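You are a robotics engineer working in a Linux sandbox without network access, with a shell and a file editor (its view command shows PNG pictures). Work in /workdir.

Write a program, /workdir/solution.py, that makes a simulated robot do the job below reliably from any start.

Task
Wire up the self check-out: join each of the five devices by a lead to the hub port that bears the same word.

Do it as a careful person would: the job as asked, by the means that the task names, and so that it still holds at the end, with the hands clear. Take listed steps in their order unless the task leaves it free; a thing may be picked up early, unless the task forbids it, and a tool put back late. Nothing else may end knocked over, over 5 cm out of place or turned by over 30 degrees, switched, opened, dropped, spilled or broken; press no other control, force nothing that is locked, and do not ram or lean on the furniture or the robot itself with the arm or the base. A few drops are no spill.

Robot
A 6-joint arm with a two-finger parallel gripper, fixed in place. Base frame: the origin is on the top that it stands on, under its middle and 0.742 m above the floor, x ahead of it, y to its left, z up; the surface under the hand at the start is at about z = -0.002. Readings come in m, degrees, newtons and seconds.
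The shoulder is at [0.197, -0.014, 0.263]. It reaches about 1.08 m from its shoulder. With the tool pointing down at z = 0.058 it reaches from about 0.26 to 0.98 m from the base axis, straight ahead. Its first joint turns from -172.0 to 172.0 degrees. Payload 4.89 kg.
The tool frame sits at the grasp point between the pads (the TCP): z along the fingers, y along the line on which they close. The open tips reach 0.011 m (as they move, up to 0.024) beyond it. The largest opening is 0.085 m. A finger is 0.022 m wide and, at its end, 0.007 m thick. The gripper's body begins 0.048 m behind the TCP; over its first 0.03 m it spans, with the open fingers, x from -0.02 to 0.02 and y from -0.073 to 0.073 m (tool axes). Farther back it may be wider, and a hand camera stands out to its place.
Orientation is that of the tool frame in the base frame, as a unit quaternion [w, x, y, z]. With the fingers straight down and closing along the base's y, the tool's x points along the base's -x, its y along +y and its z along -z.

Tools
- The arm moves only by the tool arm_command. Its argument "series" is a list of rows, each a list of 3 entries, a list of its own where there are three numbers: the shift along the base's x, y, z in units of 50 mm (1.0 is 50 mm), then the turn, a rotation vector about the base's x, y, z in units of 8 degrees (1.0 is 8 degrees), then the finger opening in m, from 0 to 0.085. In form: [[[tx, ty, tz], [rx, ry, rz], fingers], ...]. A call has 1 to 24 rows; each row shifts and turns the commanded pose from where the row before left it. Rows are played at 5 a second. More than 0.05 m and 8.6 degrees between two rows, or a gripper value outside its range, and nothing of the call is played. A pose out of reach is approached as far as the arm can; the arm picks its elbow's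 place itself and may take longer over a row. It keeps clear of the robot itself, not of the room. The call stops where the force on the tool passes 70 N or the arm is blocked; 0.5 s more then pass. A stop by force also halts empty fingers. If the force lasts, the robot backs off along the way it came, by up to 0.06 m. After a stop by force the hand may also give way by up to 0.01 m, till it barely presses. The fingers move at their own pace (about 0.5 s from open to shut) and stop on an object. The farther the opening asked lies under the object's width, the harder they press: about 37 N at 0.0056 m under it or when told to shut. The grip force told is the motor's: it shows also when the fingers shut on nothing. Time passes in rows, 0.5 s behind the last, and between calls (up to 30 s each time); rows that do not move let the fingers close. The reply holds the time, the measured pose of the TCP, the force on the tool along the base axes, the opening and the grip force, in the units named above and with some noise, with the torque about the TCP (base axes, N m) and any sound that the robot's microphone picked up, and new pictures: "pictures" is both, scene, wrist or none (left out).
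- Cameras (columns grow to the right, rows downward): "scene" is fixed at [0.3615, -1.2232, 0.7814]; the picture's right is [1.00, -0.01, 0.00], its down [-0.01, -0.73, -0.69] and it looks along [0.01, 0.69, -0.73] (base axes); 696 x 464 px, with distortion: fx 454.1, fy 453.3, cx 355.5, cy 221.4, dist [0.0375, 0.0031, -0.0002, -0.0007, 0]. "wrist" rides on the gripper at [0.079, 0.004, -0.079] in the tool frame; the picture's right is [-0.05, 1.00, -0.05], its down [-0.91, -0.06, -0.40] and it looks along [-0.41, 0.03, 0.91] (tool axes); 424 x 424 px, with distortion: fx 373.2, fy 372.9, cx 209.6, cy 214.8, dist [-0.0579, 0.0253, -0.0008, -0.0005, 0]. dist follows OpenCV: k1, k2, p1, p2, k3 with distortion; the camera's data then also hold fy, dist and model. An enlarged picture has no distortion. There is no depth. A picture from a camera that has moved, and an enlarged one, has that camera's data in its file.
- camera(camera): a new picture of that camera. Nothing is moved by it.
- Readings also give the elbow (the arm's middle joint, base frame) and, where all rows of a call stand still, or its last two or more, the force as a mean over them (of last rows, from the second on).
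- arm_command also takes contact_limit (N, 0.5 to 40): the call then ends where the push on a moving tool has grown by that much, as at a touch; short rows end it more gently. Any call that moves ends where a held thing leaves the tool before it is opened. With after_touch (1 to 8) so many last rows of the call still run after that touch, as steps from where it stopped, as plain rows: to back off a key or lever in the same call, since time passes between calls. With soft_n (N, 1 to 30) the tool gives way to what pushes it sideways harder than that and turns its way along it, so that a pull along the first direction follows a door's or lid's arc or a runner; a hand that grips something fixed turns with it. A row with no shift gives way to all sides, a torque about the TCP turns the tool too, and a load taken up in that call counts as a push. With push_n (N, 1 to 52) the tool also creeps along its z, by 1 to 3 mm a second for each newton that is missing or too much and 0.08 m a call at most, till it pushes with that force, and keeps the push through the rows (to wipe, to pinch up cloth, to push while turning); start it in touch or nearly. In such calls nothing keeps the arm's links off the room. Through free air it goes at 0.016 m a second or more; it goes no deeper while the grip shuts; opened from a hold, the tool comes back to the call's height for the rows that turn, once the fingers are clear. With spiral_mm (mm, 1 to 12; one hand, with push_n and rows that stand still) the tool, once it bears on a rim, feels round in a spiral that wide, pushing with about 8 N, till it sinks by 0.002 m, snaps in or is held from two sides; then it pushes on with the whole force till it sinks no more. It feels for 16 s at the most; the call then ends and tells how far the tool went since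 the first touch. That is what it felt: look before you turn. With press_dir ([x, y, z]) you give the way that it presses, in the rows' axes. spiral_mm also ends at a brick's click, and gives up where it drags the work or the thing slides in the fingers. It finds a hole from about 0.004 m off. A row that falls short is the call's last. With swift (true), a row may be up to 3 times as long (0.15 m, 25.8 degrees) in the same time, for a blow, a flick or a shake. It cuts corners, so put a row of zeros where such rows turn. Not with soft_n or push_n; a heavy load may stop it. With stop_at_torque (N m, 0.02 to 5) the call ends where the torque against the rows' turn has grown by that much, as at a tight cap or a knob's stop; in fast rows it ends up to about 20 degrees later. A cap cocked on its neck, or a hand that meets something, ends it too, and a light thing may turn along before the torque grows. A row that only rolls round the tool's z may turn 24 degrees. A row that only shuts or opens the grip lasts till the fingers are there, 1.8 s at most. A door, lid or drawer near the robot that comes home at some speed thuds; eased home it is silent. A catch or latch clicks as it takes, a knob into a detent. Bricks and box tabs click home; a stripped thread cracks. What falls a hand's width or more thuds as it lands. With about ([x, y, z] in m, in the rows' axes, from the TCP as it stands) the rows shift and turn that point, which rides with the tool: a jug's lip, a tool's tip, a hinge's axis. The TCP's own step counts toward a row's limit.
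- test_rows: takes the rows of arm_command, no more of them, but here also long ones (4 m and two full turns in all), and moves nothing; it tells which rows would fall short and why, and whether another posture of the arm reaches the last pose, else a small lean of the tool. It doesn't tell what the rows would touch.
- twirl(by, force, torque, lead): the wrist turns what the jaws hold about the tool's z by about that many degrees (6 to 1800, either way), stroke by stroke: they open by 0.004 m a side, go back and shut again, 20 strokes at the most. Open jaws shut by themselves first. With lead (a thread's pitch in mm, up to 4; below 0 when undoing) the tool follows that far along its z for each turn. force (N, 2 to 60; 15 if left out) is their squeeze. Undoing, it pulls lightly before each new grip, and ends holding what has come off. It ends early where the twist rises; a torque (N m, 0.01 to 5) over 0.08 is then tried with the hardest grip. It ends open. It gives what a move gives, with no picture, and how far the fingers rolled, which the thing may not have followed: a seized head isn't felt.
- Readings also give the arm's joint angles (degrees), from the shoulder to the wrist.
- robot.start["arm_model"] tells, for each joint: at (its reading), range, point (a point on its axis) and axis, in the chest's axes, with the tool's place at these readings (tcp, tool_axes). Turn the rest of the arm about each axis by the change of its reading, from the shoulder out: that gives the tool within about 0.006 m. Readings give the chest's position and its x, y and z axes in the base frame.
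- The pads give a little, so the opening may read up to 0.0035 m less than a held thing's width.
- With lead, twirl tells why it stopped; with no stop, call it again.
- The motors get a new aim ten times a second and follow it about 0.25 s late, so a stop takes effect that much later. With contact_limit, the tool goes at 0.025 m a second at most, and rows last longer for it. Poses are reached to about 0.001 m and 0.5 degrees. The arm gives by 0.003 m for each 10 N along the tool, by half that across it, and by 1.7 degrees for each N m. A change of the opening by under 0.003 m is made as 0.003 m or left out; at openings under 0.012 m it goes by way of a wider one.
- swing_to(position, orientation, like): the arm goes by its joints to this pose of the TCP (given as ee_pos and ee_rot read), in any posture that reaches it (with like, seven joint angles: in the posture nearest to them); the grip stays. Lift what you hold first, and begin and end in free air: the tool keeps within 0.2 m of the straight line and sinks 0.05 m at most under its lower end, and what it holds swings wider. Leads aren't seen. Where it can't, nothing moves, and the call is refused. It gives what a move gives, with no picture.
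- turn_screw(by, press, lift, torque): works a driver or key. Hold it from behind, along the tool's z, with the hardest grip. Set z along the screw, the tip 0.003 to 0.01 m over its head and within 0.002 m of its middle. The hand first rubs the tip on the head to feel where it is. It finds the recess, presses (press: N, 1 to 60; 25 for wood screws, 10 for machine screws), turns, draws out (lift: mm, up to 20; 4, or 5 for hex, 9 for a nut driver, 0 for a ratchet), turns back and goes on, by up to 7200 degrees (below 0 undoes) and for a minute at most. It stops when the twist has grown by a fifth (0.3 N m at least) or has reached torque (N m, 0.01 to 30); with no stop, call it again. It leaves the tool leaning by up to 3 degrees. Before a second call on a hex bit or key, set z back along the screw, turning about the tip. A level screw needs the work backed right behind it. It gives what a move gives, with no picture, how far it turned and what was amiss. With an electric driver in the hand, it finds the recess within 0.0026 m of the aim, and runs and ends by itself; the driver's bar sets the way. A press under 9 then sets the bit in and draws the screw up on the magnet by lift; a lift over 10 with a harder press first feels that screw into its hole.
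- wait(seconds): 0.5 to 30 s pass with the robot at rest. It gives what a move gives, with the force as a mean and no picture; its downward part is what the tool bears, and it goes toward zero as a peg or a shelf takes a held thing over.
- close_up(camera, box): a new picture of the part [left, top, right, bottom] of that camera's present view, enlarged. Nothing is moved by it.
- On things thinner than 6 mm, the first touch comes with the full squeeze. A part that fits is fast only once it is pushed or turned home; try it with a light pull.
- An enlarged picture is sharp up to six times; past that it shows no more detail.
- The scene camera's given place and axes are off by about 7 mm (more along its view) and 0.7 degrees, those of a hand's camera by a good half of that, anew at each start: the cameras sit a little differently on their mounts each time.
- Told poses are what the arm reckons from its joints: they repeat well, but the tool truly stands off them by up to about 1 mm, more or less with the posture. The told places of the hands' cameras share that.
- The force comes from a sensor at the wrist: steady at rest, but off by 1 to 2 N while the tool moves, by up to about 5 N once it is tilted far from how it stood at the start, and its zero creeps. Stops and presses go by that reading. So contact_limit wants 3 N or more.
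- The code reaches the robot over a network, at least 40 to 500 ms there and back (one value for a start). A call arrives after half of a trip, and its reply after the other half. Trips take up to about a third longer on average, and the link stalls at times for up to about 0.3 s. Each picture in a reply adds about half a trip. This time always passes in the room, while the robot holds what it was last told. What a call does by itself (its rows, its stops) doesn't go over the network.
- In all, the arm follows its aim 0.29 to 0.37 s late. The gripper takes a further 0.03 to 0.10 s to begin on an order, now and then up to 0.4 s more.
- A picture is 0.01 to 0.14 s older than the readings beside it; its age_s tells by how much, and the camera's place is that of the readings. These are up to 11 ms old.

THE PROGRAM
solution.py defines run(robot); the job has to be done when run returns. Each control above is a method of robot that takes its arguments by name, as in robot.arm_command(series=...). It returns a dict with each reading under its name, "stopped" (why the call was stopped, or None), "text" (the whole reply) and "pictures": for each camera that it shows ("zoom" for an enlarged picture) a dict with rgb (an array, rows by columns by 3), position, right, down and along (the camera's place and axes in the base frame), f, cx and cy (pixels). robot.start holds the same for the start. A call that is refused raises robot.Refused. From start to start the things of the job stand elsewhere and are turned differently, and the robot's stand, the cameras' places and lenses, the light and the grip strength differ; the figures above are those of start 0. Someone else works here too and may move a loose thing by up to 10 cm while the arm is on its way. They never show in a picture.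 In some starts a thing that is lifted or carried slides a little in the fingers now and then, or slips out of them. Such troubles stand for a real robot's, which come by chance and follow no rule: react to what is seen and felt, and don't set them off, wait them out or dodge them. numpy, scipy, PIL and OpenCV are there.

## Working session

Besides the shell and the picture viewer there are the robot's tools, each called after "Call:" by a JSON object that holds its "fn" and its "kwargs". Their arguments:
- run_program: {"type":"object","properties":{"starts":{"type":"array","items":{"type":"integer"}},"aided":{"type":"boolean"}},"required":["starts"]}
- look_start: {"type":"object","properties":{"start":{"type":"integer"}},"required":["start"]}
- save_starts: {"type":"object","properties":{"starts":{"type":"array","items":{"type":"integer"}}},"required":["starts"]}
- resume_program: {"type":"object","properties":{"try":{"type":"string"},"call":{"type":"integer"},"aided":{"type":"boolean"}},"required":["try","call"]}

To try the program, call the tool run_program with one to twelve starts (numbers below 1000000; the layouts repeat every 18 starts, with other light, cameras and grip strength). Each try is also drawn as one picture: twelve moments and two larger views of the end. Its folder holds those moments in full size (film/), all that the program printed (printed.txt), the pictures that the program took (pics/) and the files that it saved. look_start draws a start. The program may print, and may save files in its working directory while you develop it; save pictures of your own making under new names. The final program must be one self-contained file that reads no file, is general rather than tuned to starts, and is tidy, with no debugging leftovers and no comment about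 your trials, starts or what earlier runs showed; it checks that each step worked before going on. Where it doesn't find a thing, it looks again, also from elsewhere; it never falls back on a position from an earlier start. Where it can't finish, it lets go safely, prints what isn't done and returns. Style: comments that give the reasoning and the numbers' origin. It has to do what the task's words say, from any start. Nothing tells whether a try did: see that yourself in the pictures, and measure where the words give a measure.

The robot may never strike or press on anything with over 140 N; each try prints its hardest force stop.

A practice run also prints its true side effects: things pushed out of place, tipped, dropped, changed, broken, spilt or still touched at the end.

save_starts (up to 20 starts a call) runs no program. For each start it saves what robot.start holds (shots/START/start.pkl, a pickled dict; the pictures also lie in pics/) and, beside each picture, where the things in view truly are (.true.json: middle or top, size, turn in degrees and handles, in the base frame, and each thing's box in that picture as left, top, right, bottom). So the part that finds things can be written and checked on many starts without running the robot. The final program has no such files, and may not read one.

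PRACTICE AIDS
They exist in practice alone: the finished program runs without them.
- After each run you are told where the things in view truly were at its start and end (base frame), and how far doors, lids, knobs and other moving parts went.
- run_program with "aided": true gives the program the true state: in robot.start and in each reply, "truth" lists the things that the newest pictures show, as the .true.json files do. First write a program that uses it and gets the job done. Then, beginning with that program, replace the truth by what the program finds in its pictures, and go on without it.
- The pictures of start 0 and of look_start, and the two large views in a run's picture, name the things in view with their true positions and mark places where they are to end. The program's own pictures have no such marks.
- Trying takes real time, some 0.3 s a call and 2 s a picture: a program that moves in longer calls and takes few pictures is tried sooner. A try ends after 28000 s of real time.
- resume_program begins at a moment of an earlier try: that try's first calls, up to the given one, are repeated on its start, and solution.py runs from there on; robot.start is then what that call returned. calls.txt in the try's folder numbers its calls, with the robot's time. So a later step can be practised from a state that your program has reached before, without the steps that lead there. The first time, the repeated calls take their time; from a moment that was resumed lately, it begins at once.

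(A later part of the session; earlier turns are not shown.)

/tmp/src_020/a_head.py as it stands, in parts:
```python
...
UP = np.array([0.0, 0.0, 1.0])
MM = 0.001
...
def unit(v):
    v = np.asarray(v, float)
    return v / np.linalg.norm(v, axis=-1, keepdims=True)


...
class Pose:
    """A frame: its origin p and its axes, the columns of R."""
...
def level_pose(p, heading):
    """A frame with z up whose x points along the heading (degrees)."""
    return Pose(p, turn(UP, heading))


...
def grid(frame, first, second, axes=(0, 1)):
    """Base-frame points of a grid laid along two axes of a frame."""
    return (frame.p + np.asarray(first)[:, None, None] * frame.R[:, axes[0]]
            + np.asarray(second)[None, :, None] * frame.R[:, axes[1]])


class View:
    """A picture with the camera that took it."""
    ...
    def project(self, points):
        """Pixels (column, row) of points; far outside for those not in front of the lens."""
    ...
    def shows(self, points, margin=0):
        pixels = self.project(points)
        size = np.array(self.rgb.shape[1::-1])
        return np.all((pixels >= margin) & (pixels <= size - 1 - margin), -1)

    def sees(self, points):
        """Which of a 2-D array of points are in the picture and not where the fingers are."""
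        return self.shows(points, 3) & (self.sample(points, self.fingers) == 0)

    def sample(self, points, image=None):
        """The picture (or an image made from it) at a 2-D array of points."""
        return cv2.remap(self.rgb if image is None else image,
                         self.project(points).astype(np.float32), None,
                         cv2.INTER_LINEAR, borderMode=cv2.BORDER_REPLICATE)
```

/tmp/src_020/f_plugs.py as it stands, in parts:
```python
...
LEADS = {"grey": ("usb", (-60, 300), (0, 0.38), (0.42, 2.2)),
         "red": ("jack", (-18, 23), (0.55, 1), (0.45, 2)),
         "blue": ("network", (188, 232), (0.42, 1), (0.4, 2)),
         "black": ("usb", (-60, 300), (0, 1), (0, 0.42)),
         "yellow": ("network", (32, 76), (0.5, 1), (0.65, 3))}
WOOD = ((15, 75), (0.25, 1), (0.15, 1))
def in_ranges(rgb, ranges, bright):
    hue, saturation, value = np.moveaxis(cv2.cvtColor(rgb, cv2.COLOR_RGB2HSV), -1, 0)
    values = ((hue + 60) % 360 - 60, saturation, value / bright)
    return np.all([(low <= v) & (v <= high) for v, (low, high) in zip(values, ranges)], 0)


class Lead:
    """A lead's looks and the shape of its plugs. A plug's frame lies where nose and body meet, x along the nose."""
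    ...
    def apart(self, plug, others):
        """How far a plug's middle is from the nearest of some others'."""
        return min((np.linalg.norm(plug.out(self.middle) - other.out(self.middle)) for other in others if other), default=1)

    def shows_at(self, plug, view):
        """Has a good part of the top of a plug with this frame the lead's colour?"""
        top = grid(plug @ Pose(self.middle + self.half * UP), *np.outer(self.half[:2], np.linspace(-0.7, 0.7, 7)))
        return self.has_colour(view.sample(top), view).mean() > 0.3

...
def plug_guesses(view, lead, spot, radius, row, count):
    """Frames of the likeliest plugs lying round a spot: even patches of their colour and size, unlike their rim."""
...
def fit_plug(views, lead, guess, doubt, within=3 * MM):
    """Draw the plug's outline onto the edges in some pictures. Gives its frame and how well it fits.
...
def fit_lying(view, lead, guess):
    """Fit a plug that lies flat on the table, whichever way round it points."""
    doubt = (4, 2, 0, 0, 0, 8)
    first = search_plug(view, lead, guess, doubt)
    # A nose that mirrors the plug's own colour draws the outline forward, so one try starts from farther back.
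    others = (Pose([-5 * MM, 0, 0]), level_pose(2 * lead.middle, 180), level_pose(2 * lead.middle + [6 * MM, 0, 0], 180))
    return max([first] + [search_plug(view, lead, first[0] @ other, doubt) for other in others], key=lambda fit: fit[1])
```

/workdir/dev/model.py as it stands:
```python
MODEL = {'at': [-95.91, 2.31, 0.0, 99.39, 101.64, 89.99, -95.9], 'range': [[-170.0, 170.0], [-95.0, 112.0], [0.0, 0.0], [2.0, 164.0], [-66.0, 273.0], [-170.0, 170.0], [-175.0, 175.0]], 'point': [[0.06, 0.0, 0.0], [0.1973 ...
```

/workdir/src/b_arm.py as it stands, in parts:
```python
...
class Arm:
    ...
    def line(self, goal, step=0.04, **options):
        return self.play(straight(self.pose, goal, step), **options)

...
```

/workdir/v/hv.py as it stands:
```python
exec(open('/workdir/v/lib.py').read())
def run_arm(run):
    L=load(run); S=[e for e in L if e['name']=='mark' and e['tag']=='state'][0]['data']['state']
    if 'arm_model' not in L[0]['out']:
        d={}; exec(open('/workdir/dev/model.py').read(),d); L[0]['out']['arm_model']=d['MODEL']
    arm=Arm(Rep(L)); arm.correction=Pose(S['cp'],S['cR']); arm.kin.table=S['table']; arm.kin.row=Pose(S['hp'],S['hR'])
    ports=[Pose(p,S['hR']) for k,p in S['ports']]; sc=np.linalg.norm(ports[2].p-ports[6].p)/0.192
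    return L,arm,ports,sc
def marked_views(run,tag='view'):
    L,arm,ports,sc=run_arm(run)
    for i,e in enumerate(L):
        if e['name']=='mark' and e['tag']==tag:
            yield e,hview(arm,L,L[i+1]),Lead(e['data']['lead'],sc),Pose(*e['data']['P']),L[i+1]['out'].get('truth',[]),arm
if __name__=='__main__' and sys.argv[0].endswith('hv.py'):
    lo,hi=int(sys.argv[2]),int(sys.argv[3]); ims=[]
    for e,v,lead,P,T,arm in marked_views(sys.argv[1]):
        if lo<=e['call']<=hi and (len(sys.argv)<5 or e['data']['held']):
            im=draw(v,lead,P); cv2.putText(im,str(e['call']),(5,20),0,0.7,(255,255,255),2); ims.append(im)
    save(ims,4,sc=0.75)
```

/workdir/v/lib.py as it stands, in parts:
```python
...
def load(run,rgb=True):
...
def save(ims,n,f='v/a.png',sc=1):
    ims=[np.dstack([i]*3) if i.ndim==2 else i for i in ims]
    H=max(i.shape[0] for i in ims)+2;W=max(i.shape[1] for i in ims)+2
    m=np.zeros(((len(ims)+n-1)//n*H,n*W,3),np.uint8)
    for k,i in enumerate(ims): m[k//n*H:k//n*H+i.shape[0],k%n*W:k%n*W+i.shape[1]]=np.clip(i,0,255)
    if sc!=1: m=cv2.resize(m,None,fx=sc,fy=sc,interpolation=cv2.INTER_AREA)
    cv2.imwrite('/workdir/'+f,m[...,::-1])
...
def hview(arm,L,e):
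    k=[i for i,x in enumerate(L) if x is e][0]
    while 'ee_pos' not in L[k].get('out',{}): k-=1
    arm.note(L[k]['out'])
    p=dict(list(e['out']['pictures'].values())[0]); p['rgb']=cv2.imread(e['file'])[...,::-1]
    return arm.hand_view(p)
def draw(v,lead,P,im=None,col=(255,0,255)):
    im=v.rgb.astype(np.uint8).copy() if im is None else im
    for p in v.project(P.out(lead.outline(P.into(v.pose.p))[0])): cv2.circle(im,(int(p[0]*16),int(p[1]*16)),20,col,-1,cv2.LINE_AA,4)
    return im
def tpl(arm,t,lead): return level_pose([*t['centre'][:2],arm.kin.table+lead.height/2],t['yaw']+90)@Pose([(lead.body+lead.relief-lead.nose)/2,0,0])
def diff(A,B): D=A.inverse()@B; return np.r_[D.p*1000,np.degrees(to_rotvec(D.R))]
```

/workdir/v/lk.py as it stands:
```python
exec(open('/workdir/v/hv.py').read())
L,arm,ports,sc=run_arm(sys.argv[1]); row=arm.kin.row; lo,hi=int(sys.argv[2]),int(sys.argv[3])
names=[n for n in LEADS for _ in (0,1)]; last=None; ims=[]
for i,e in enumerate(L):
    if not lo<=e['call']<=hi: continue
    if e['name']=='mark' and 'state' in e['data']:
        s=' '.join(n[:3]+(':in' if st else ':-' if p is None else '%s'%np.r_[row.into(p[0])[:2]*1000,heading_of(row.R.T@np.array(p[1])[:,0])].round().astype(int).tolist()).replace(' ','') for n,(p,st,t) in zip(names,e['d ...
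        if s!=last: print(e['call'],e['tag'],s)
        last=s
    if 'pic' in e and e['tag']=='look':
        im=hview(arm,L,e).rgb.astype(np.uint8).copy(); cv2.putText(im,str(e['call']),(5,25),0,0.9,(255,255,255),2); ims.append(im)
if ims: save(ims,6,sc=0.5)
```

```bash
cd /workdir && export OMP_NUM_THREADS=1 OPENBLAS_NUM_THREADS=1; python3 v/lk.py 021_start29 0 520 | cut -c1-220
```

```text
96 state gre:- gre:- red:- red:- blu:- blu:- bla:- bla:- yel:- yel:-
104 look gre[-117,97,12] gre[-152,215,24] red:- red:- blu[-162,-62,38] blu:- bla[-85,70,-1] bla[-135,259,-53] yel[-79,-49,-24] yel:-
112 look gre[-117,97,12] gre[-152,215,24] red[-37,-119,-11] red[-31,-167,18] blu[-163,-62,37] blu[-50,-245,20] bla[-85,70,0] bla[-135,259,-53] yel[-79,-49,-24] yel:-
115 look gre[-117,97,12] gre[-152,215,24] red[-37,-119,-11] red[-31,-167,18] blu[-163,-62,37] blu[-50,-245,19] bla[-85,70,0] bla[-135,259,-53] yel[-79,-49,-24] yel[-161,-414,-9]
173 state gre[-117,97,12] gre:in red[-37,-119,-11] red[-31,-167,18] blu[-163,-62,37] blu[-50,-245,19] bla[-85,71,0] bla[-134,260,-53] yel[-79,-49,-24] yel[-161,-414,-9]
212 state gre[-117,97,12] gre:in red:in red[-31,-167,18] blu[-163,-63,38] blu[-50,-244,20] bla[-85,71,0] bla[-134,260,-53] yel[-81,-49,-25] yel[-161,-414,-9]
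215 state gre[-117,97,12] gre:in red:in red[-13,-181,1] blu[-163,-62,38] blu[-50,-245,19] bla[-85,71,0] bla[-134,260,-53] yel[-81,-49,-25] yel[-161,-414,-9]
254 state gre[-117,97,12] gre:in red:in red:in blu[-163,-62,38] blu[-50,-245,19] bla[-85,71,0] bla[-134,260,-53] yel[-81,-49,-25] yel[-161,-414,-9]
290 state gre[-117,97,12] gre:in red:in red:in blu:in blu[-50,-245,19] bla[-85,71,0] bla[-134,260,-53] yel[-79,-49,-24] yel[-161,-414,-9]
328 state gre[-117,97,12] gre:in red:in red:in blu:in blu:in bla[-85,71,0] bla[-134,260,-53] yel[-79,-49,-24] yel[-161,-414,-9]
365 state gre[-117,97,12] gre:in red:in red:in blu:in blu:in bla[-85,71,0] bla[-134,260,-53] yel[-79,-49,-24] yel:in
370 state gre[-100,89,-41] gre:in red:in red:in blu:in blu:in bla[-85,71,0] bla[-134,260,-53] yel[-70,-48,-39] yel:in
401 state gre:in gre:in red:in red:in blu:in blu:in bla[-85,71,0] bla[-134,260,-53] yel[-71,-48,-39] yel:in
433 state gre:in gre:in red:in red:in blu:in blu:in bla:in bla[-134,260,-53] yel[-71,-48,-39] yel:in
436 state gre:in gre:in red:in red:in blu:in blu:in bla:in bla[-134,260,-53] yel:- yel:in
439 look gre:in gre:in red:in red:in blu:in blu:in bla:in bla[-134,260,-53] yel[-70,-47,-39] yel:in
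443 state gre:in gre:in red:in red:in blu:in blu:in bla:in bla[-134,260,-53] yel:- yel:in
446 look gre:in gre:in red:in red:in blu:in blu:in bla:in bla[-134,260,-53] yel[-10,-339,126] yel:in
452 look gre:in gre:in red:in red:in blu:in blu:in bla:in bla[-129,264,-38] yel[-10,-339,126] yel:in
466 state gre:in gre:in red:in red:in blu:in blu:in bla:in bla[-70,283,-25] yel[-10,-339,126] yel:in
501 state gre:in gre:in red:in red:in blu:in blu:in bla:in bla:in yel[-10,-339,126] yel:in
```

View /workdir/v/a.png

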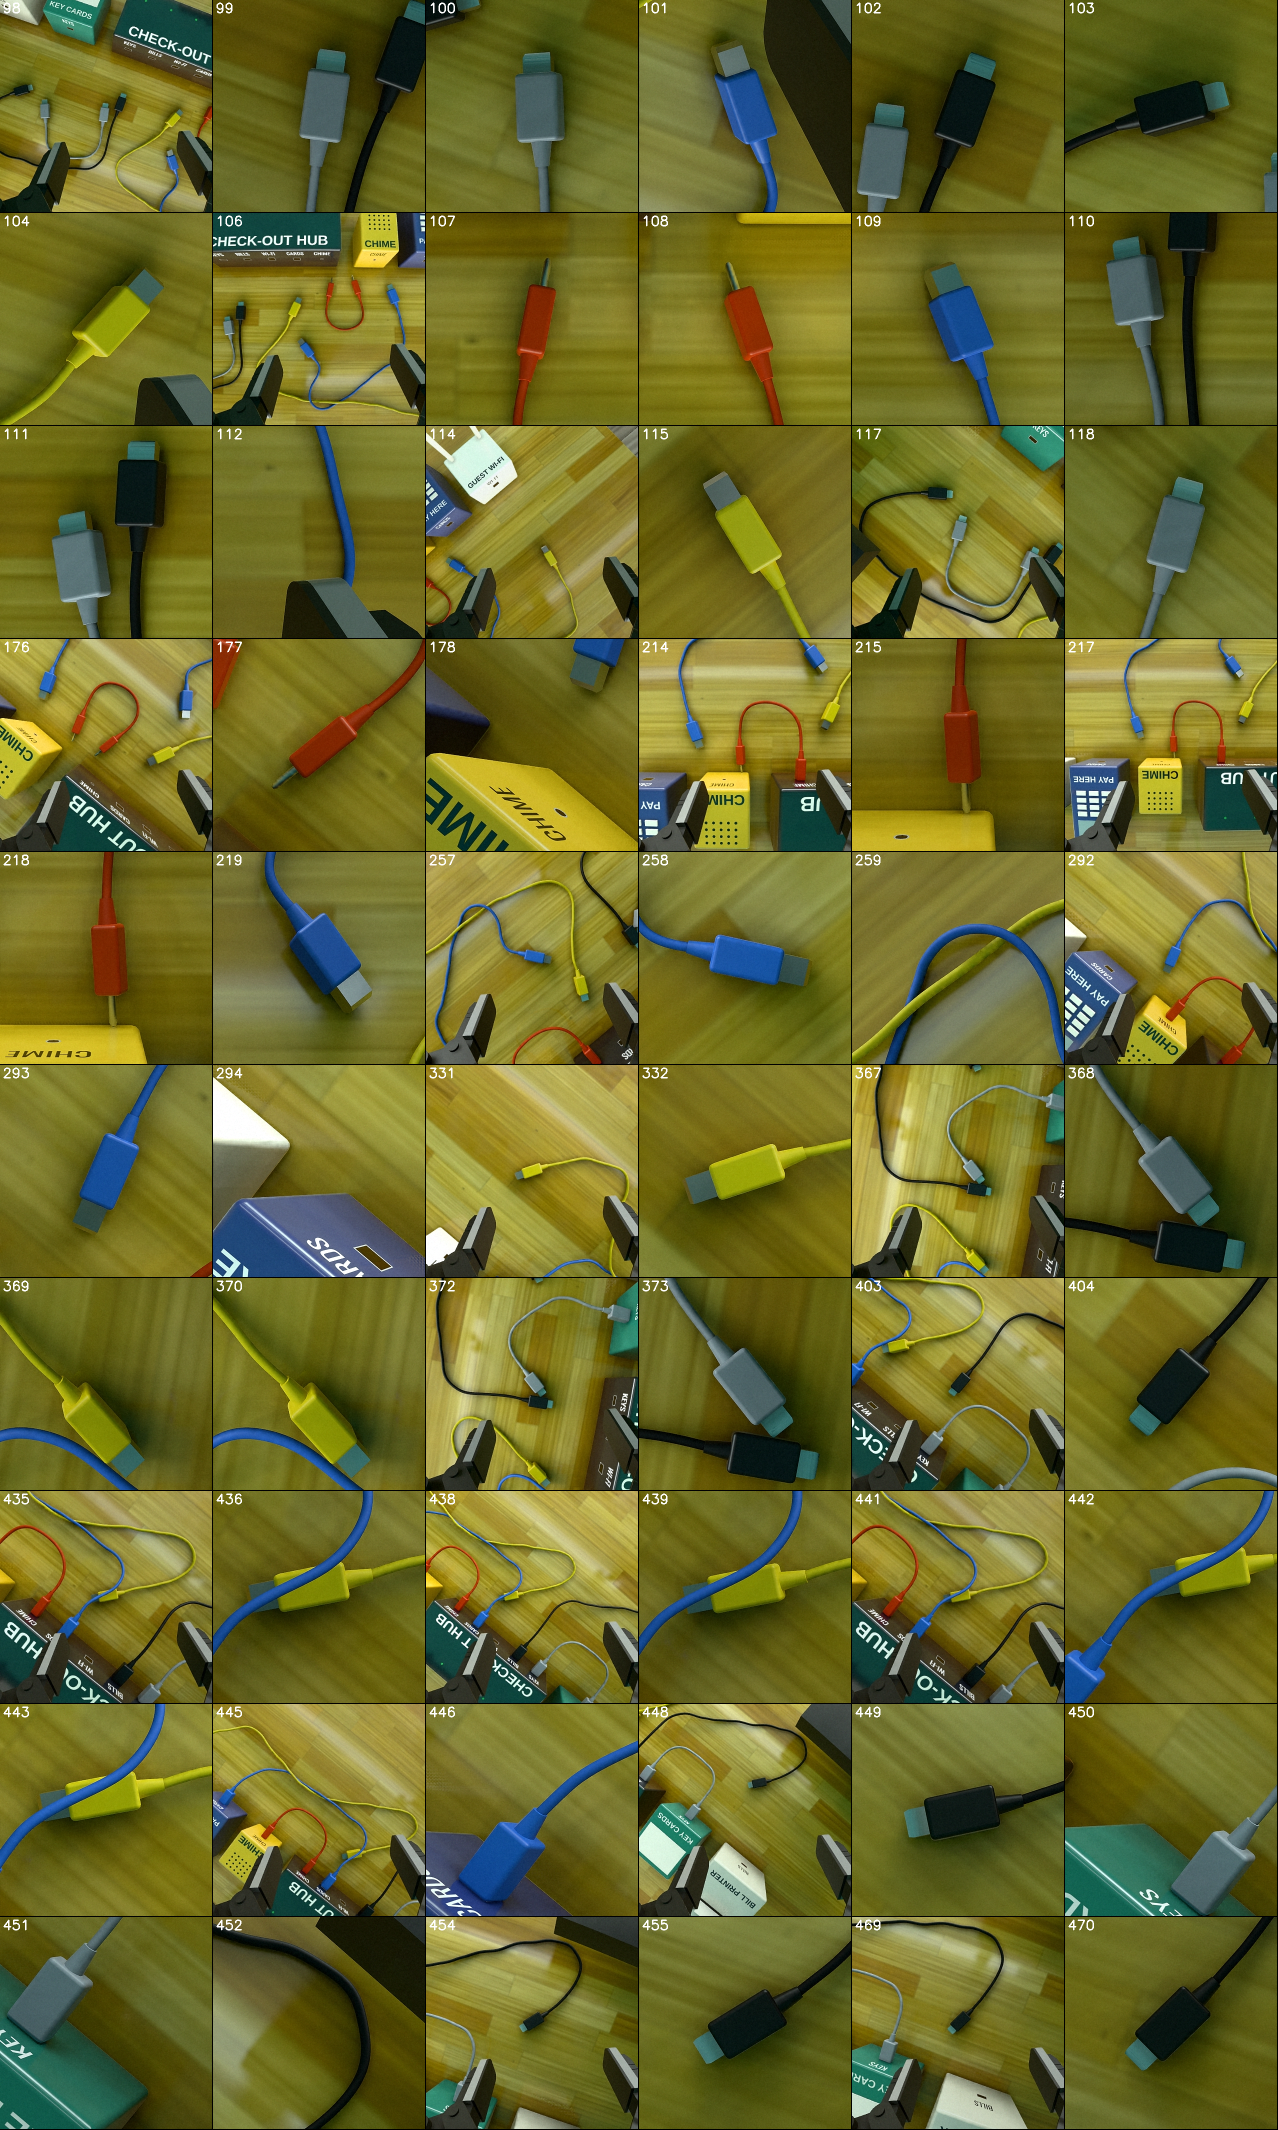

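```bash
cd /workdir && export OMP_NUM_THREADS=1 OPENBLAS_NUM_THREADS=1; cat > v/t1.py <<'E'
exec(open('/workdir/v/hv.py').read())
L,arm,ports,sc=run_arm('021_start29'); row=arm.kin.row; lead=Lead('yellow',sc); ims=[]
def P(x,y,h): return row@level_pose([x*MM,y*MM,lead.height/2],h)
for c,p in ((445,P(-10,-339,126)),(446,P(-10,-339,126)),(436,P(-70,-48,-39)),(439,P(-70,-48,-39)),(442,P(-70,-48,-39)),(443,P(-70,-48,-39))):
    e=[e for e in L if 'pic' in e and e['call']==c][0]; v=hview(arm,L,e)
    f,q=fit_lying(v,lead,p); f2,q2=fit_plug([v],lead,p,(1,1,0,0,0,2),2*MM)
    print(c,q,diff(p,f),q2,diff(p,f2),lead.shows_at(f,v)); ims.append(draw(v,lead,f))
save(ims,3)
E
python3 v/t1.py
```

```text
445 0.8331709393142039 [-28.752   1.622   0.      0.      0.    175.37 ] 0.8093419941690496 [ 0.029  0.285  0.     0.     0.    -0.222] True
446 0.5522266532530627 [ -28.866   -0.723    0.      -0.      -0.    -177.339] 0.46859183635935875 [-0.361 -0.185  0.     0.     0.     0.23 ] True
436 0.6830172768467384 [-0.474  0.424  0.     0.     0.     0.262] 0.678243180918559 [-0.467  0.417  0.     0.     0.     0.256] True
439 0.6502384935499713 [-0.484  0.31   0.     0.     0.     0.22 ] 0.6520982504763815 [-0.434  0.308  0.     0.     0.     0.226] True
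442 0.6979370358583054 [-0.29   0.271  0.     0.     0.     0.264] 0.6962782715976511 [-0.285  0.268  0.     0.     0.     0.258] True
443 0.6992609881208847 [-0.304  0.257  0.     0.     0.     0.26 ] 0.6977468450847023 [-0.299  0.25   0.     0.     0.     0.249] True
```

View /workdir/v/a.png

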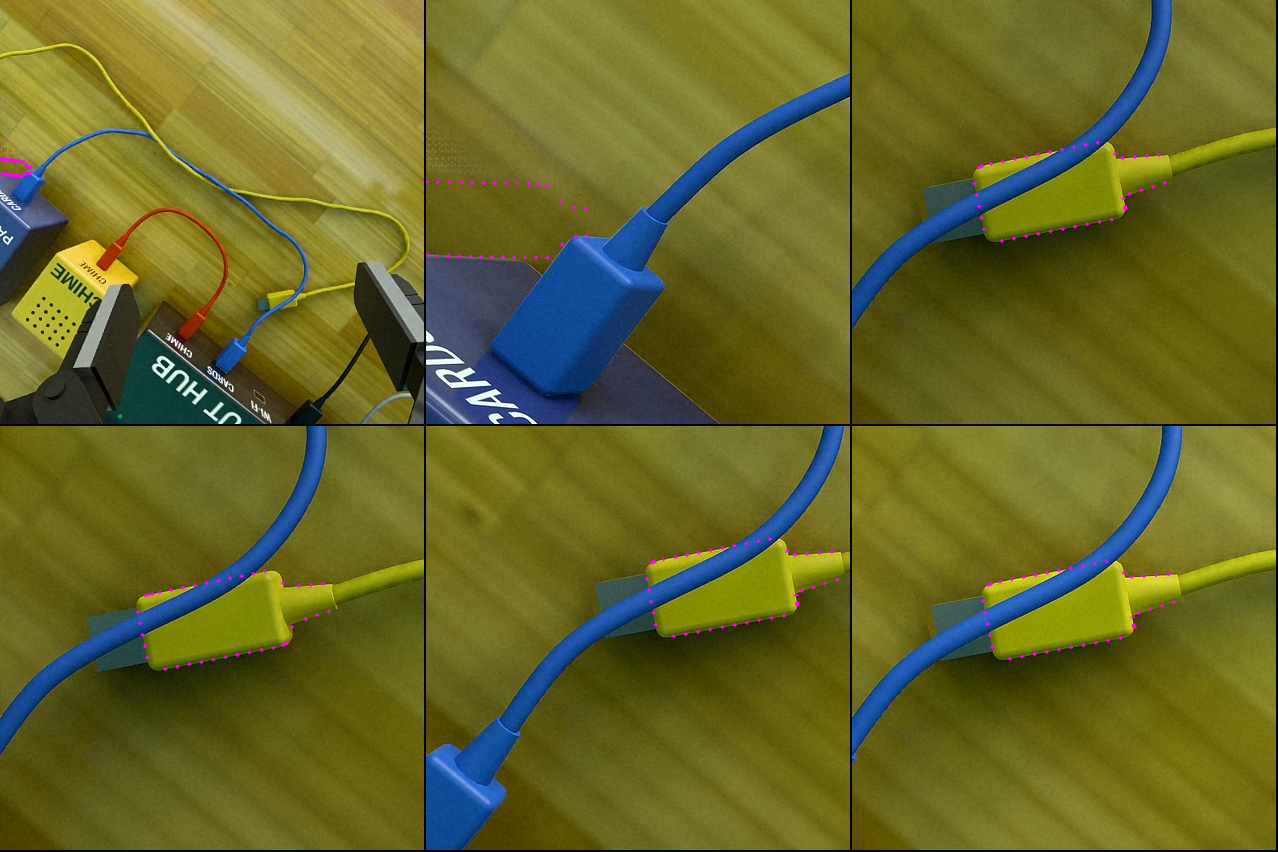

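```bash
cd /workdir && export OMP_NUM_THREADS=1 OPENBLAS_NUM_THREADS=1; cat > v/t2.py <<'E'
exec(open('/workdir/v/hv.py').read())
L,arm,ports,sc=run_arm('021_start29'); row=arm.kin.row; lead=Lead('yellow',sc); ims=[]
def P(x,y,h): return row@level_pose([x*MM,y*MM,lead.height/2],h)
p=P(-70,-48,-39)
for c,cc in ((435,436),(438,439),(441,442),(441,443)):
    e=[e for e in L if 'pic' in e and e['call']==c][0]; v=hview(arm,L,e)
    e=[e for e in L if 'pic' in e and e['call']==cc][0]; v2=hview(arm,L,e)
    for g in plug_guesses(v,lead,p.p,0.15,row,5):
        f,q=fit_lying(v,lead,g); print(c,diff(p,g)[[0,1,5]],diff(p,f)[[0,1,5]],q)
        if q>0.55:
            f2,q2=fit_lying(v2,lead,f); print('    ',diff(p,f2)[[0,1,5]],q2,lead.shows_at(f2,v2)); ims+=[draw(v,lead,f),draw(v2,lead,f2)]
save(ims,4,sc=0.75)
E
python3 v/t2.py
```

```text
435 [ 55.98   23.208 117.63 ] [ 54.332  23.684 117.192] 0.4047079936789602
435 [-100.359   31.219 -142.37 ] [-78.941  50.977  43.162] 0.3927287198819227
435 [ -32.049   -1.343 -152.37 ] [-3.539  9.825 17.613] 0.6073318494209953
     [-1.885 10.144 16.179] 0.3928176363088892 True
435 [ 38.997  34.584 -52.37 ] [ 26.601  57.072 124.873] 0.3844750903982704
435 [-13.134 -92.258 -12.37 ] [-39.246 -84.282 164.756] 0.3388777229301101
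438 [ 57.201  21.624 117.63 ] [ 59.803  21.526 111.83 ] 0.6556268897938071
     [70.389 16.546 95.83 ] 0.0 True
438 [ 43.749  38.247 -52.37 ] [ 27.121  60.7   131.332] 0.35549548298239547
438 [151.437 -88.335 -52.37 ] [146.289 -91.7   -65.077] 0.6405916412047882
     [135.451 -87.299 -81.077] 0.0 True
438 [ -8.414 102.634 127.63 ] [  9.392  84.86  -41.828] 0.3648511158283111
438 [37.126 31.147 37.63 ] [34.082 29.003 40.457] 0.6828136004890666
     [34.04  29.94  42.143] 0.3904439542001645 True
441 [ 55.98   23.208 117.63 ] [ 54.543  23.487 117.102] 0.4479585787370937
441 [-100.359   31.219 -142.37 ] [ -93.029   32.665 -117.907] 0.37940476104007437
441 [-143.014  -33.964  127.63 ] [-141.81   -34.592  122.423] 0.37818028173353396
441 [-13.134 -92.258 -12.37 ] [-15.792 -93.604 -13.583] 0.3366911819788878
441 [ 38.997  34.584 -52.37 ] [ 41.408  39.051 -45.624] 0.5280723328554335
441 [ 55.98   23.208 117.63 ] [ 54.543  23.487 117.102] 0.4479585787370937
441 [-100.359   31.219 -142.37 ] [ -93.029   32.665 -117.907] 0.37940476104007437
441 [-143.014  -33.964  127.63 ] [-141.81   -34.592  122.423] 0.37818028173353396
441 [-13.134 -92.258 -12.37 ] [-15.792 -93.604 -13.583] 0.3366911819788878
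441 [ 38.997  34.584 -52.37 ] [ 41.408  39.051 -45.624] 0.5280723328554335
```

View /workdir/v/a.png

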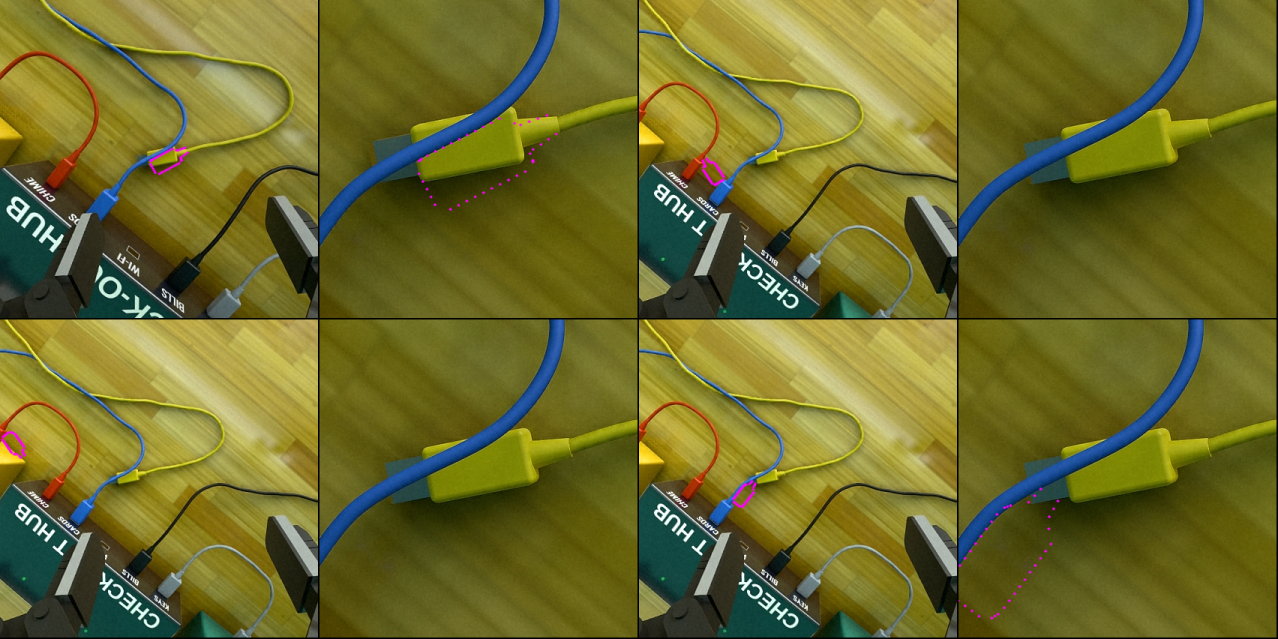

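```bash
cd /workdir && export OMP_NUM_THREADS=1 OPENBLAS_NUM_THREADS=1; ls runs | tr '\n' ' '; cat > v/ds.py <<'E'
# dataset of wide looks with truth
exec(open('/workdir/v/hv.py').read())
def looks(pattern,kind='camera'):
    for d in sorted(glob.glob('/workdir/runs/'+pattern)):
        run=os.path.basename(d)
        try: L,arm,ports,sc=run_arm(run)
        except Exception as ex: continue
        m=None
        for e in L:
            if e['name']=='mark': m=e
            if 'pic' in e and e['tag']=='look' and e['name']==kind and 'truth' in e['out']:
                v=hview(arm,L,e); S=m['data']['state']; out=[]
                for k,n in enumerate(LEADS):
                    if all(s[1] for s in S['ends'][2*k:2*k+2]): continue
                    lead=Lead(n,sc)
                    T=[(tpl(arm,t,lead),t) for t in e['out']['truth'] if t['name']==n+' plug' and t['centre'][2]-arm.kin.table<0.02]
                    out.append((lead,T))
                yield run,e['call'],v,arm,m['data'],out,ports
E
cat > v/t3.py <<'E'
exec(open('/workdir/v/ds.py').read())
if len(sys.argv)>2: exec(open(sys.argv[2]).read())
ims=[];n=0;ranks=[];t0=time.time()
for run,c,v,arm,d,out,ports in looks(sys.argv[1]):
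    spot,rad=d['spot'],0.6*d['a'][0]
    for lead,T in out:
        T=[(p,t) for p,t in T if np.abs(p.out(lead.middle)-spot)[:2].max()<rad-0.005 and v.sees(p.out([[[0.005,0,0],[-0.04,0,0],[-0.014,0.012,0],[-0.014,-0.012,0]]])).all()]
        if not T: continue
        G=plug_guesses(v,lead,spot,rad,arm.kin.row,8)
        for p,t in T:
            ok=[k for k,g in enumerate(G) if lead.apart(g,[p])<0.008 and abs(g.R[:,0]@p.R[:,0])>0.94]
            ranks.append(ok[0] if ok else 9)
            if ranks[-1]>4:
                u=v.project(p.out(lead.middle)); im=cv2.resize(cv2.getRectSubPix(v.rgb.astype(np.uint8),(100,100),tuple(u)),None,fx=2,fy=2)
                cv2.putText(im,'%s %d %s %d'%(run[1:3]+'_'+run[9:],c,lead.name[:3],ranks[-1]),(3,15),0,0.5,(255,255,255),1); ims.append(im)
print(np.bincount(ranks),time.time()-t0)
if ims: save(ims[:42],6)
E
python3 v/t3.py '02[01]*'
```

```text
002_start6 003_start6 004_start6 004_start9 005_start0 005_start10 005_start13 005_start15 005_start2 005_start6 005_start7 005_start9 006_start10 006_start8 007_start6 008_start6 009_start0 009_start1 009_start2 009_start3 009_start4 009_start5 009_start7 009_start8 009_start9 010_start10 010_start11 010_start12 010_start13 010_start14 010_start15 010_start16 010_start17 010_start6 011_start8 012_start8 014_start10 015_start10 016_start9 017_start9 018_start16 019_start18 019_start21 019_start22 019_start27 019_start28 019_start33 020_start18 020_start21 020_start22 020_start27 020_start28 020_start33 021_start19 021_start20 021_start23 021_start24 021_start25 021_start26 021_start29 021_start30 021_start31 021_start32 021_start34 021_start35 [590 105  13   3   0   2   1   1   0  43] 92.51761031150818
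```

View /workdir/v/a.png

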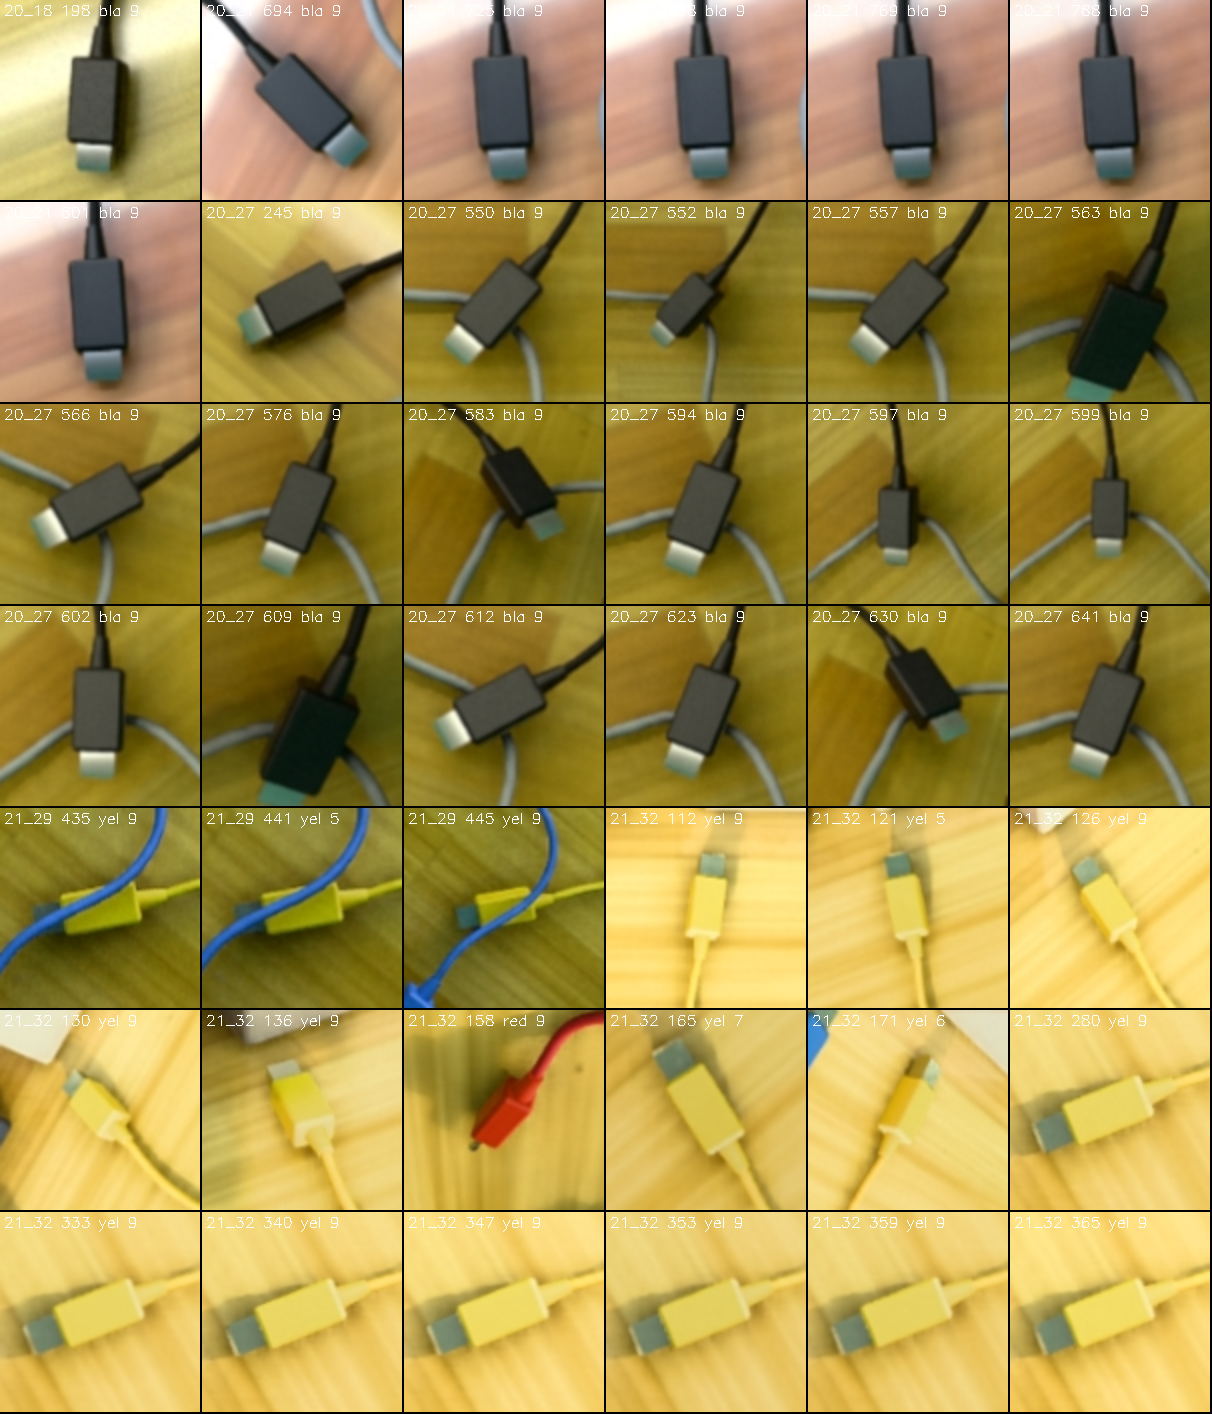

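```bash
cd /workdir && export OMP_NUM_THREADS=1 OPENBLAS_NUM_THREADS=1; cat > v/mk.py <<'E'
# cache all look pictures (wide and close) with truth
exec(open('/workdir/v/ds.py').read())
D=[]
def pk(P): return (P.p,P.R)
for d in sorted(glob.glob('/workdir/runs/0*')):
    run=os.path.basename(d)
    if int(run[:3])<9: continue
    try: L,arm,ports,sc=run_arm(run)
    except Exception as ex: print(run,ex); continue
    m=None
    for e in L:
        if e['name']=='mark': m=e
        if 'pic' in e and 'truth' in e['out'] and 'scene' not in e['out']['pictures'] and e['tag'] not in('view','gap'):
            v=hview(arm,L,e)
            if v.pose.R[2,2]>-0.7 or arm.width<0.08: continue
            T=[t for t in e['out']['truth'] if t['name'].endswith(' plug')]
            look=e['tag']=='look' and 'state' in m['data']
            lying=[t for t in T if t['centre'][2]-arm.kin.table<0.02 and v.shows(t['centre'],30)]
            if not look and not (lying and e['name']=='camera'): continue
            p=dict(list(e['out']['pictures'].values())[0])
            D.append(dict(run=run,call=e['call'],kind=e['name'],file=e['file'],p=p,corr=pk(arm.correction),row=pk(arm.kin.row),sc=sc,T=T,fingers=np.packbits(v.fingers>0),look=look,
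               seated=[s[1] for s in m['data']['state']['ends']] if look else [False]*10,ports=[pk(p) for p in ports]))
pickle.dump(D,open('/workdir/v/D.pkl','wb')); print(len(D),sum(d['kind']=='camera' for d in D))
E
python3 v/mk.py; cat > v/dl.py <<'E'
exec(open('/workdir/v/lib.py').read())
D=pickle.load(open('/workdir/v/D.pkl','rb'))
def dview(d):
    p=dict(d['p']); p['rgb']=cv2.imread(d['file'])[...,::-1]; v=View(p,Pose(*d['corr']))
    v.fingers=np.unpackbits(d['fingers']).reshape(v.rgb.shape[:2])*255; return v
def dplugs(d,v,lead):
    row=Pose(*d['row']); out=[]
    for t in d['T']:
        if t['name']==lead.name+' plug' and t['centre'][2]-row.p[2]<0.02:
            p=level_pose([*t['centre'][:2],row.p[2]+lead.height/2],t['yaw']+90)@Pose([(lead.body+lead.relief-lead.nose)/2,0,0])
            if v.sees(p.out([[[0.008,0,0],[-0.04,0,0],[-0.014,0.012,0],[-0.014,-0.012,0]]])).all(): out.append(p)
    return out
def crop(v,p,lead,txt,s=160):
    u=v.project(p.out(lead.middle)); w=int(0.075*v.focal[0]/np.linalg.norm(p.p-v.pose.p))
    im=cv2.resize(cv2.getRectSubPix(v.rgb.astype(np.uint8),(w,w),tuple(u)),(s,s))
    cv2.putText(im,txt,(2,12),0,0.42,(0,0,0),3); cv2.putText(im,txt,(2,12),0,0.42,(255,255,255),1); return im
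def dn(d): return d['run'][1:3]+'_'+d['run'][9:]+' %d'%d['call']
E
cat > v/t4.py <<'E'
exec(open('/workdir/v/dl.py').read())
R=[]
for i,d in enumerate(D):
    v=dview(d)
    wood=v.rgb[in_ranges(v.rgb, WOOD, 255) & (v.fingers == 0)].max(-1); w=np.percentile(np.append(wood,150),70)
    for k,n in enumerate(LEADS):
        lead=Lead(n,d['sc'])
        for j,p in enumerate(dplugs(d,v,lead)):
            top=v.sample(grid(p @ Pose(lead.middle + lead.half * UP), *np.outer(lead.half[:2], np.linspace(-0.7, 0.7, 7)))).reshape(-1,3)
            side=unit(np.cross(p.R[:,0],v.pose.p-p.p))
            rel=v.sample(p.p+np.linspace(-lead.body-lead.relief-0.003,-lead.body-0.003,9)[:,None,None]*p.R[:,0]+np.linspace(-2,2,5)[None,:,None]*MM*side).reshape(-1,3)
            ring=v.sample(grid(p,np.linspace(-0.04,0.01,9),[-0.022,-0.016,0.016,0.022])).reshape(-1,3)
            R.append(np.r_[i,k,j,d['kind']=='camera',w,np.median(top,0),np.median(rel,0),np.percentile(rel,25,axis=0),np.median(ring,0)])
np.save('/workdir/v/col.npy',R)
E
python3 v/t4.py; cat > v/t5.py <<'E'
import numpy as np,cv2,matplotlib; matplotlib.use('Agg'); import matplotlib.pyplot as plt
R=np.load('/workdir/v/col.npy'); C=np.array(['grey','red','blue','black','orange'])[R[:,1].astype(int)]
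def hsv(x): h=cv2.cvtColor(x[None].astype(np.float32),cv2.COLOR_RGB2HSV)[0]; h[:,0]=(h[:,0]+60)%360-60; return h
top,rel,low,ring=[hsv(R[:,5+3*k:8+3*k]) for k in range(4)]; b=np.sqrt(150*R[:,4])
f,a=plt.subplots(2,3,figsize=(15,9)); a=a.ravel()
for x,(u,w,t) in zip(a,[(top[:,0],top[:,1],'top h/s'),(top[:,2]/b,top[:,1],'top v/s'),(low[:,2]/b,rel[:,1],'low v/s'),(rel[:,0],rel[:,1],'rel h/s'),(R[:,13],R[:,7],'low blue / top blue'),(low[:,2]/R[:,4],top[:,2]/R[:,4],'low v/ top v (wood)')]):
    x.scatter(u,w,c=C,s=5); x.set_title(t); x.grid()
plt.tight_layout(); plt.savefig('/workdir/v/a.png',dpi=80)
E
python3 v/t5.py
```

```text
011_start8 list index out of range
012_start8 list index out of range
014_start10 list index out of range
015_start10 list index out of range
016_start9 list index out of range
017_start9 list index out of range
1600 895Traceback (most recent call last):
  File "/workdir/v/t5.py", line 1, in <module>
    import numpy as np,cv2,matplotlib; matplotlib.use('Agg'); import matplotlib.pyplot as plt
    ^^^^^^^^^^^^^^^^^^^^^^^^^^^^^^^^^
ModuleNotFoundError: No module named 'matplotlib'
```

View /workdir/v/a.png

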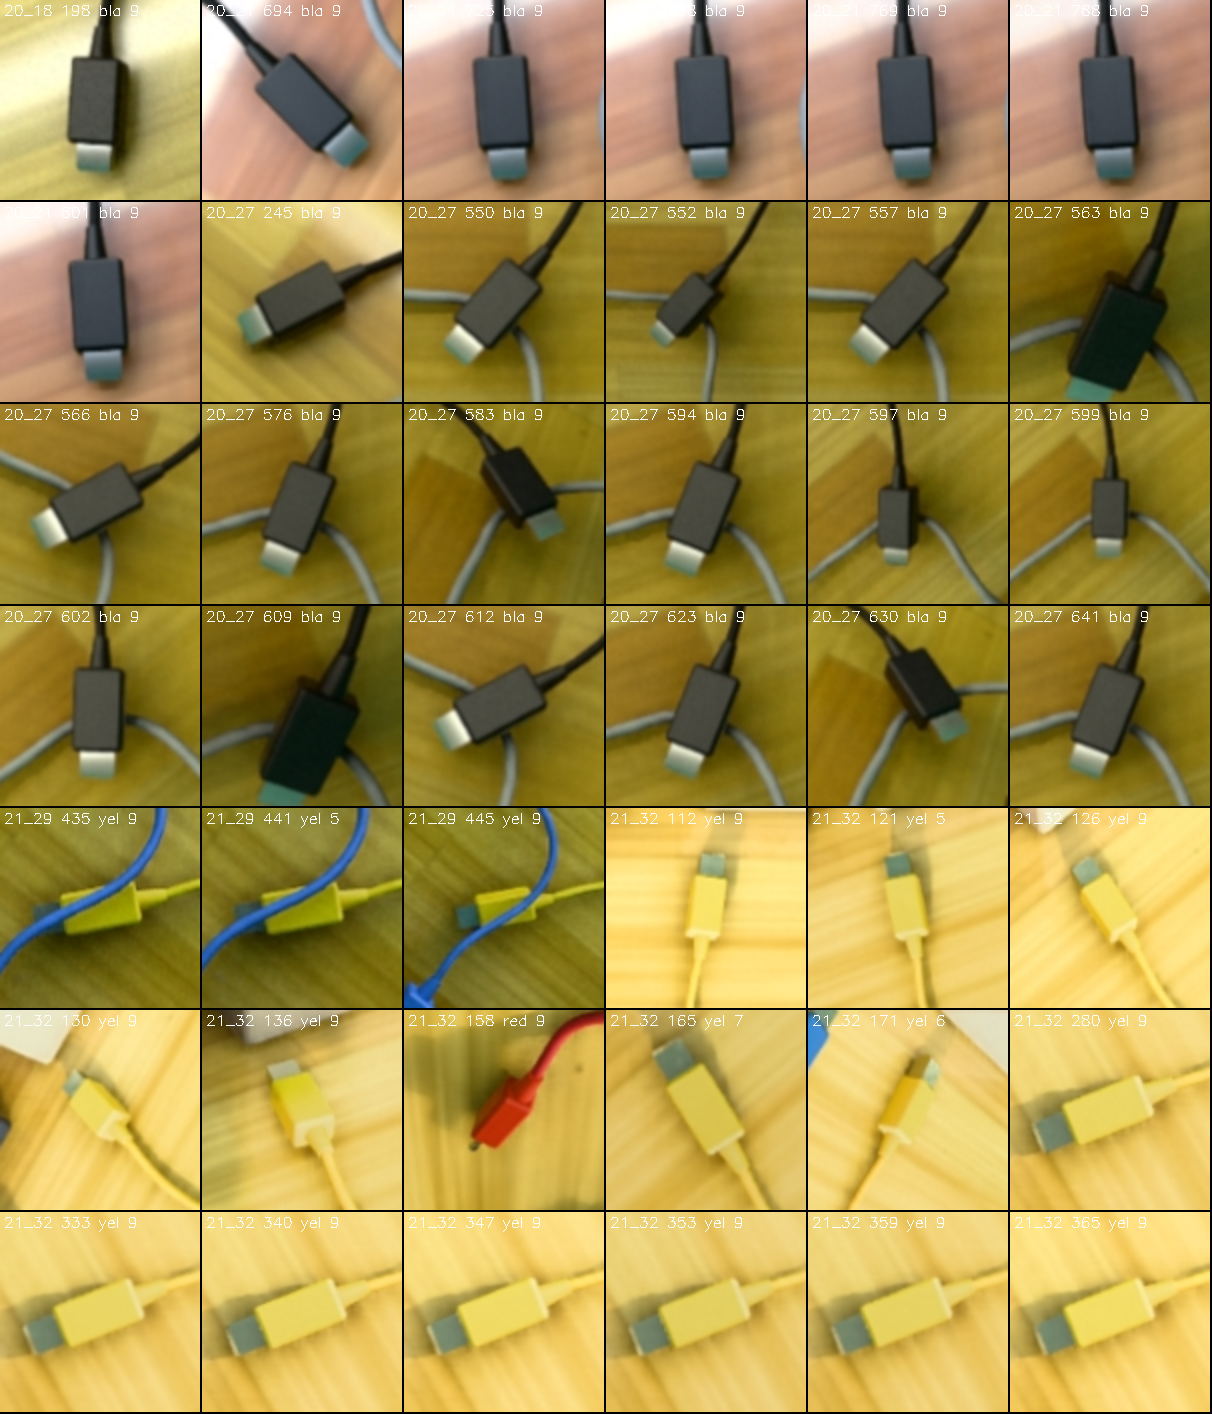

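```bash
cd /workdir && export OMP_NUM_THREADS=1 OPENBLAS_NUM_THREADS=1; cat >> v/dl.py <<'E'
def scat(u,w,C,t,S=400):
    im=np.full((S,S,3),255,np.uint8); lo=np.array([np.min(u),np.min(w)]); hi=np.array([np.max(u),np.max(w)])
    f=lambda a,b:(int(35+(S-45)*(a-lo[0])/(hi[0]-lo[0])),int(S-20-(S-40)*(b-lo[1])/(hi[1]-lo[1])))
    for ax in (0,1):
        r=hi[ax]-lo[ax]; st=min([s*10.**e for e in range(-3,4) for s in (1,2,5) if r/(s*10.**e)<9])
        for g in np.arange(np.ceil(lo[ax]/st)*st,hi[ax],st):
            a,b=(f(g,lo[1]),f(g,hi[1])) if ax==0 else (f(lo[0],g),f(hi[0],g)); cv2.line(im,a,b,(220,220,220))
            cv2.putText(im,'%g'%round(g,4),(a[0]-8,S-5) if ax==0 else (0,a[1]+4),0,0.38,(0,0,0))
    for a,b,c in zip(u,w,C): cv2.circle(im,f(a,b),1,tuple(int(x) for x in c),-1)
    cv2.putText(im,t,(40,14),0,0.5,(0,0,0)); return im
COL=np.array([(0,180,0),(255,0,0),(0,0,255),(0,0,0),(255,160,0)])
E
cat > v/t5.py <<'E'
exec(open('/workdir/v/dl.py').read())
R=np.load('/workdir/v/col.npy'); C=COL[R[:,1].astype(int)]; print(len(R))
def hsv(x): h=cv2.cvtColor(x[None].astype(np.float32),cv2.COLOR_RGB2HSV)[0]; h[:,0]=(h[:,0]+60)%360-60; return h
top,rel,low,ring=[hsv(R[:,5+3*k:8+3*k]) for k in range(4)]; b=np.sqrt(150*R[:,4]); m=np.isin(R[:,1],(0,3)); c=m&(R[:,3]==0); w=m&~c
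save([scat(top[:,0],top[:,1],C,'top h/s'),scat(top[:,2]/b,top[:,1],C,'top v/s'),scat(rel[:,0],rel[:,1],C,'rel h/s'),
 scat((low[:,2]/b)[c],(top[:,2]/b)[c],C[c],'close low v/top v'),scat((low[:,2]/b)[w],(top[:,2]/b)[w],C[w],'wide low v/top v'),scat((low[:,2]/ring[:,2])[m],(top[:,2]/ring[:,2])[m],C[m],'low v/top v by ring')],3)
E
python3 v/t5.py
```

```text
2827
```

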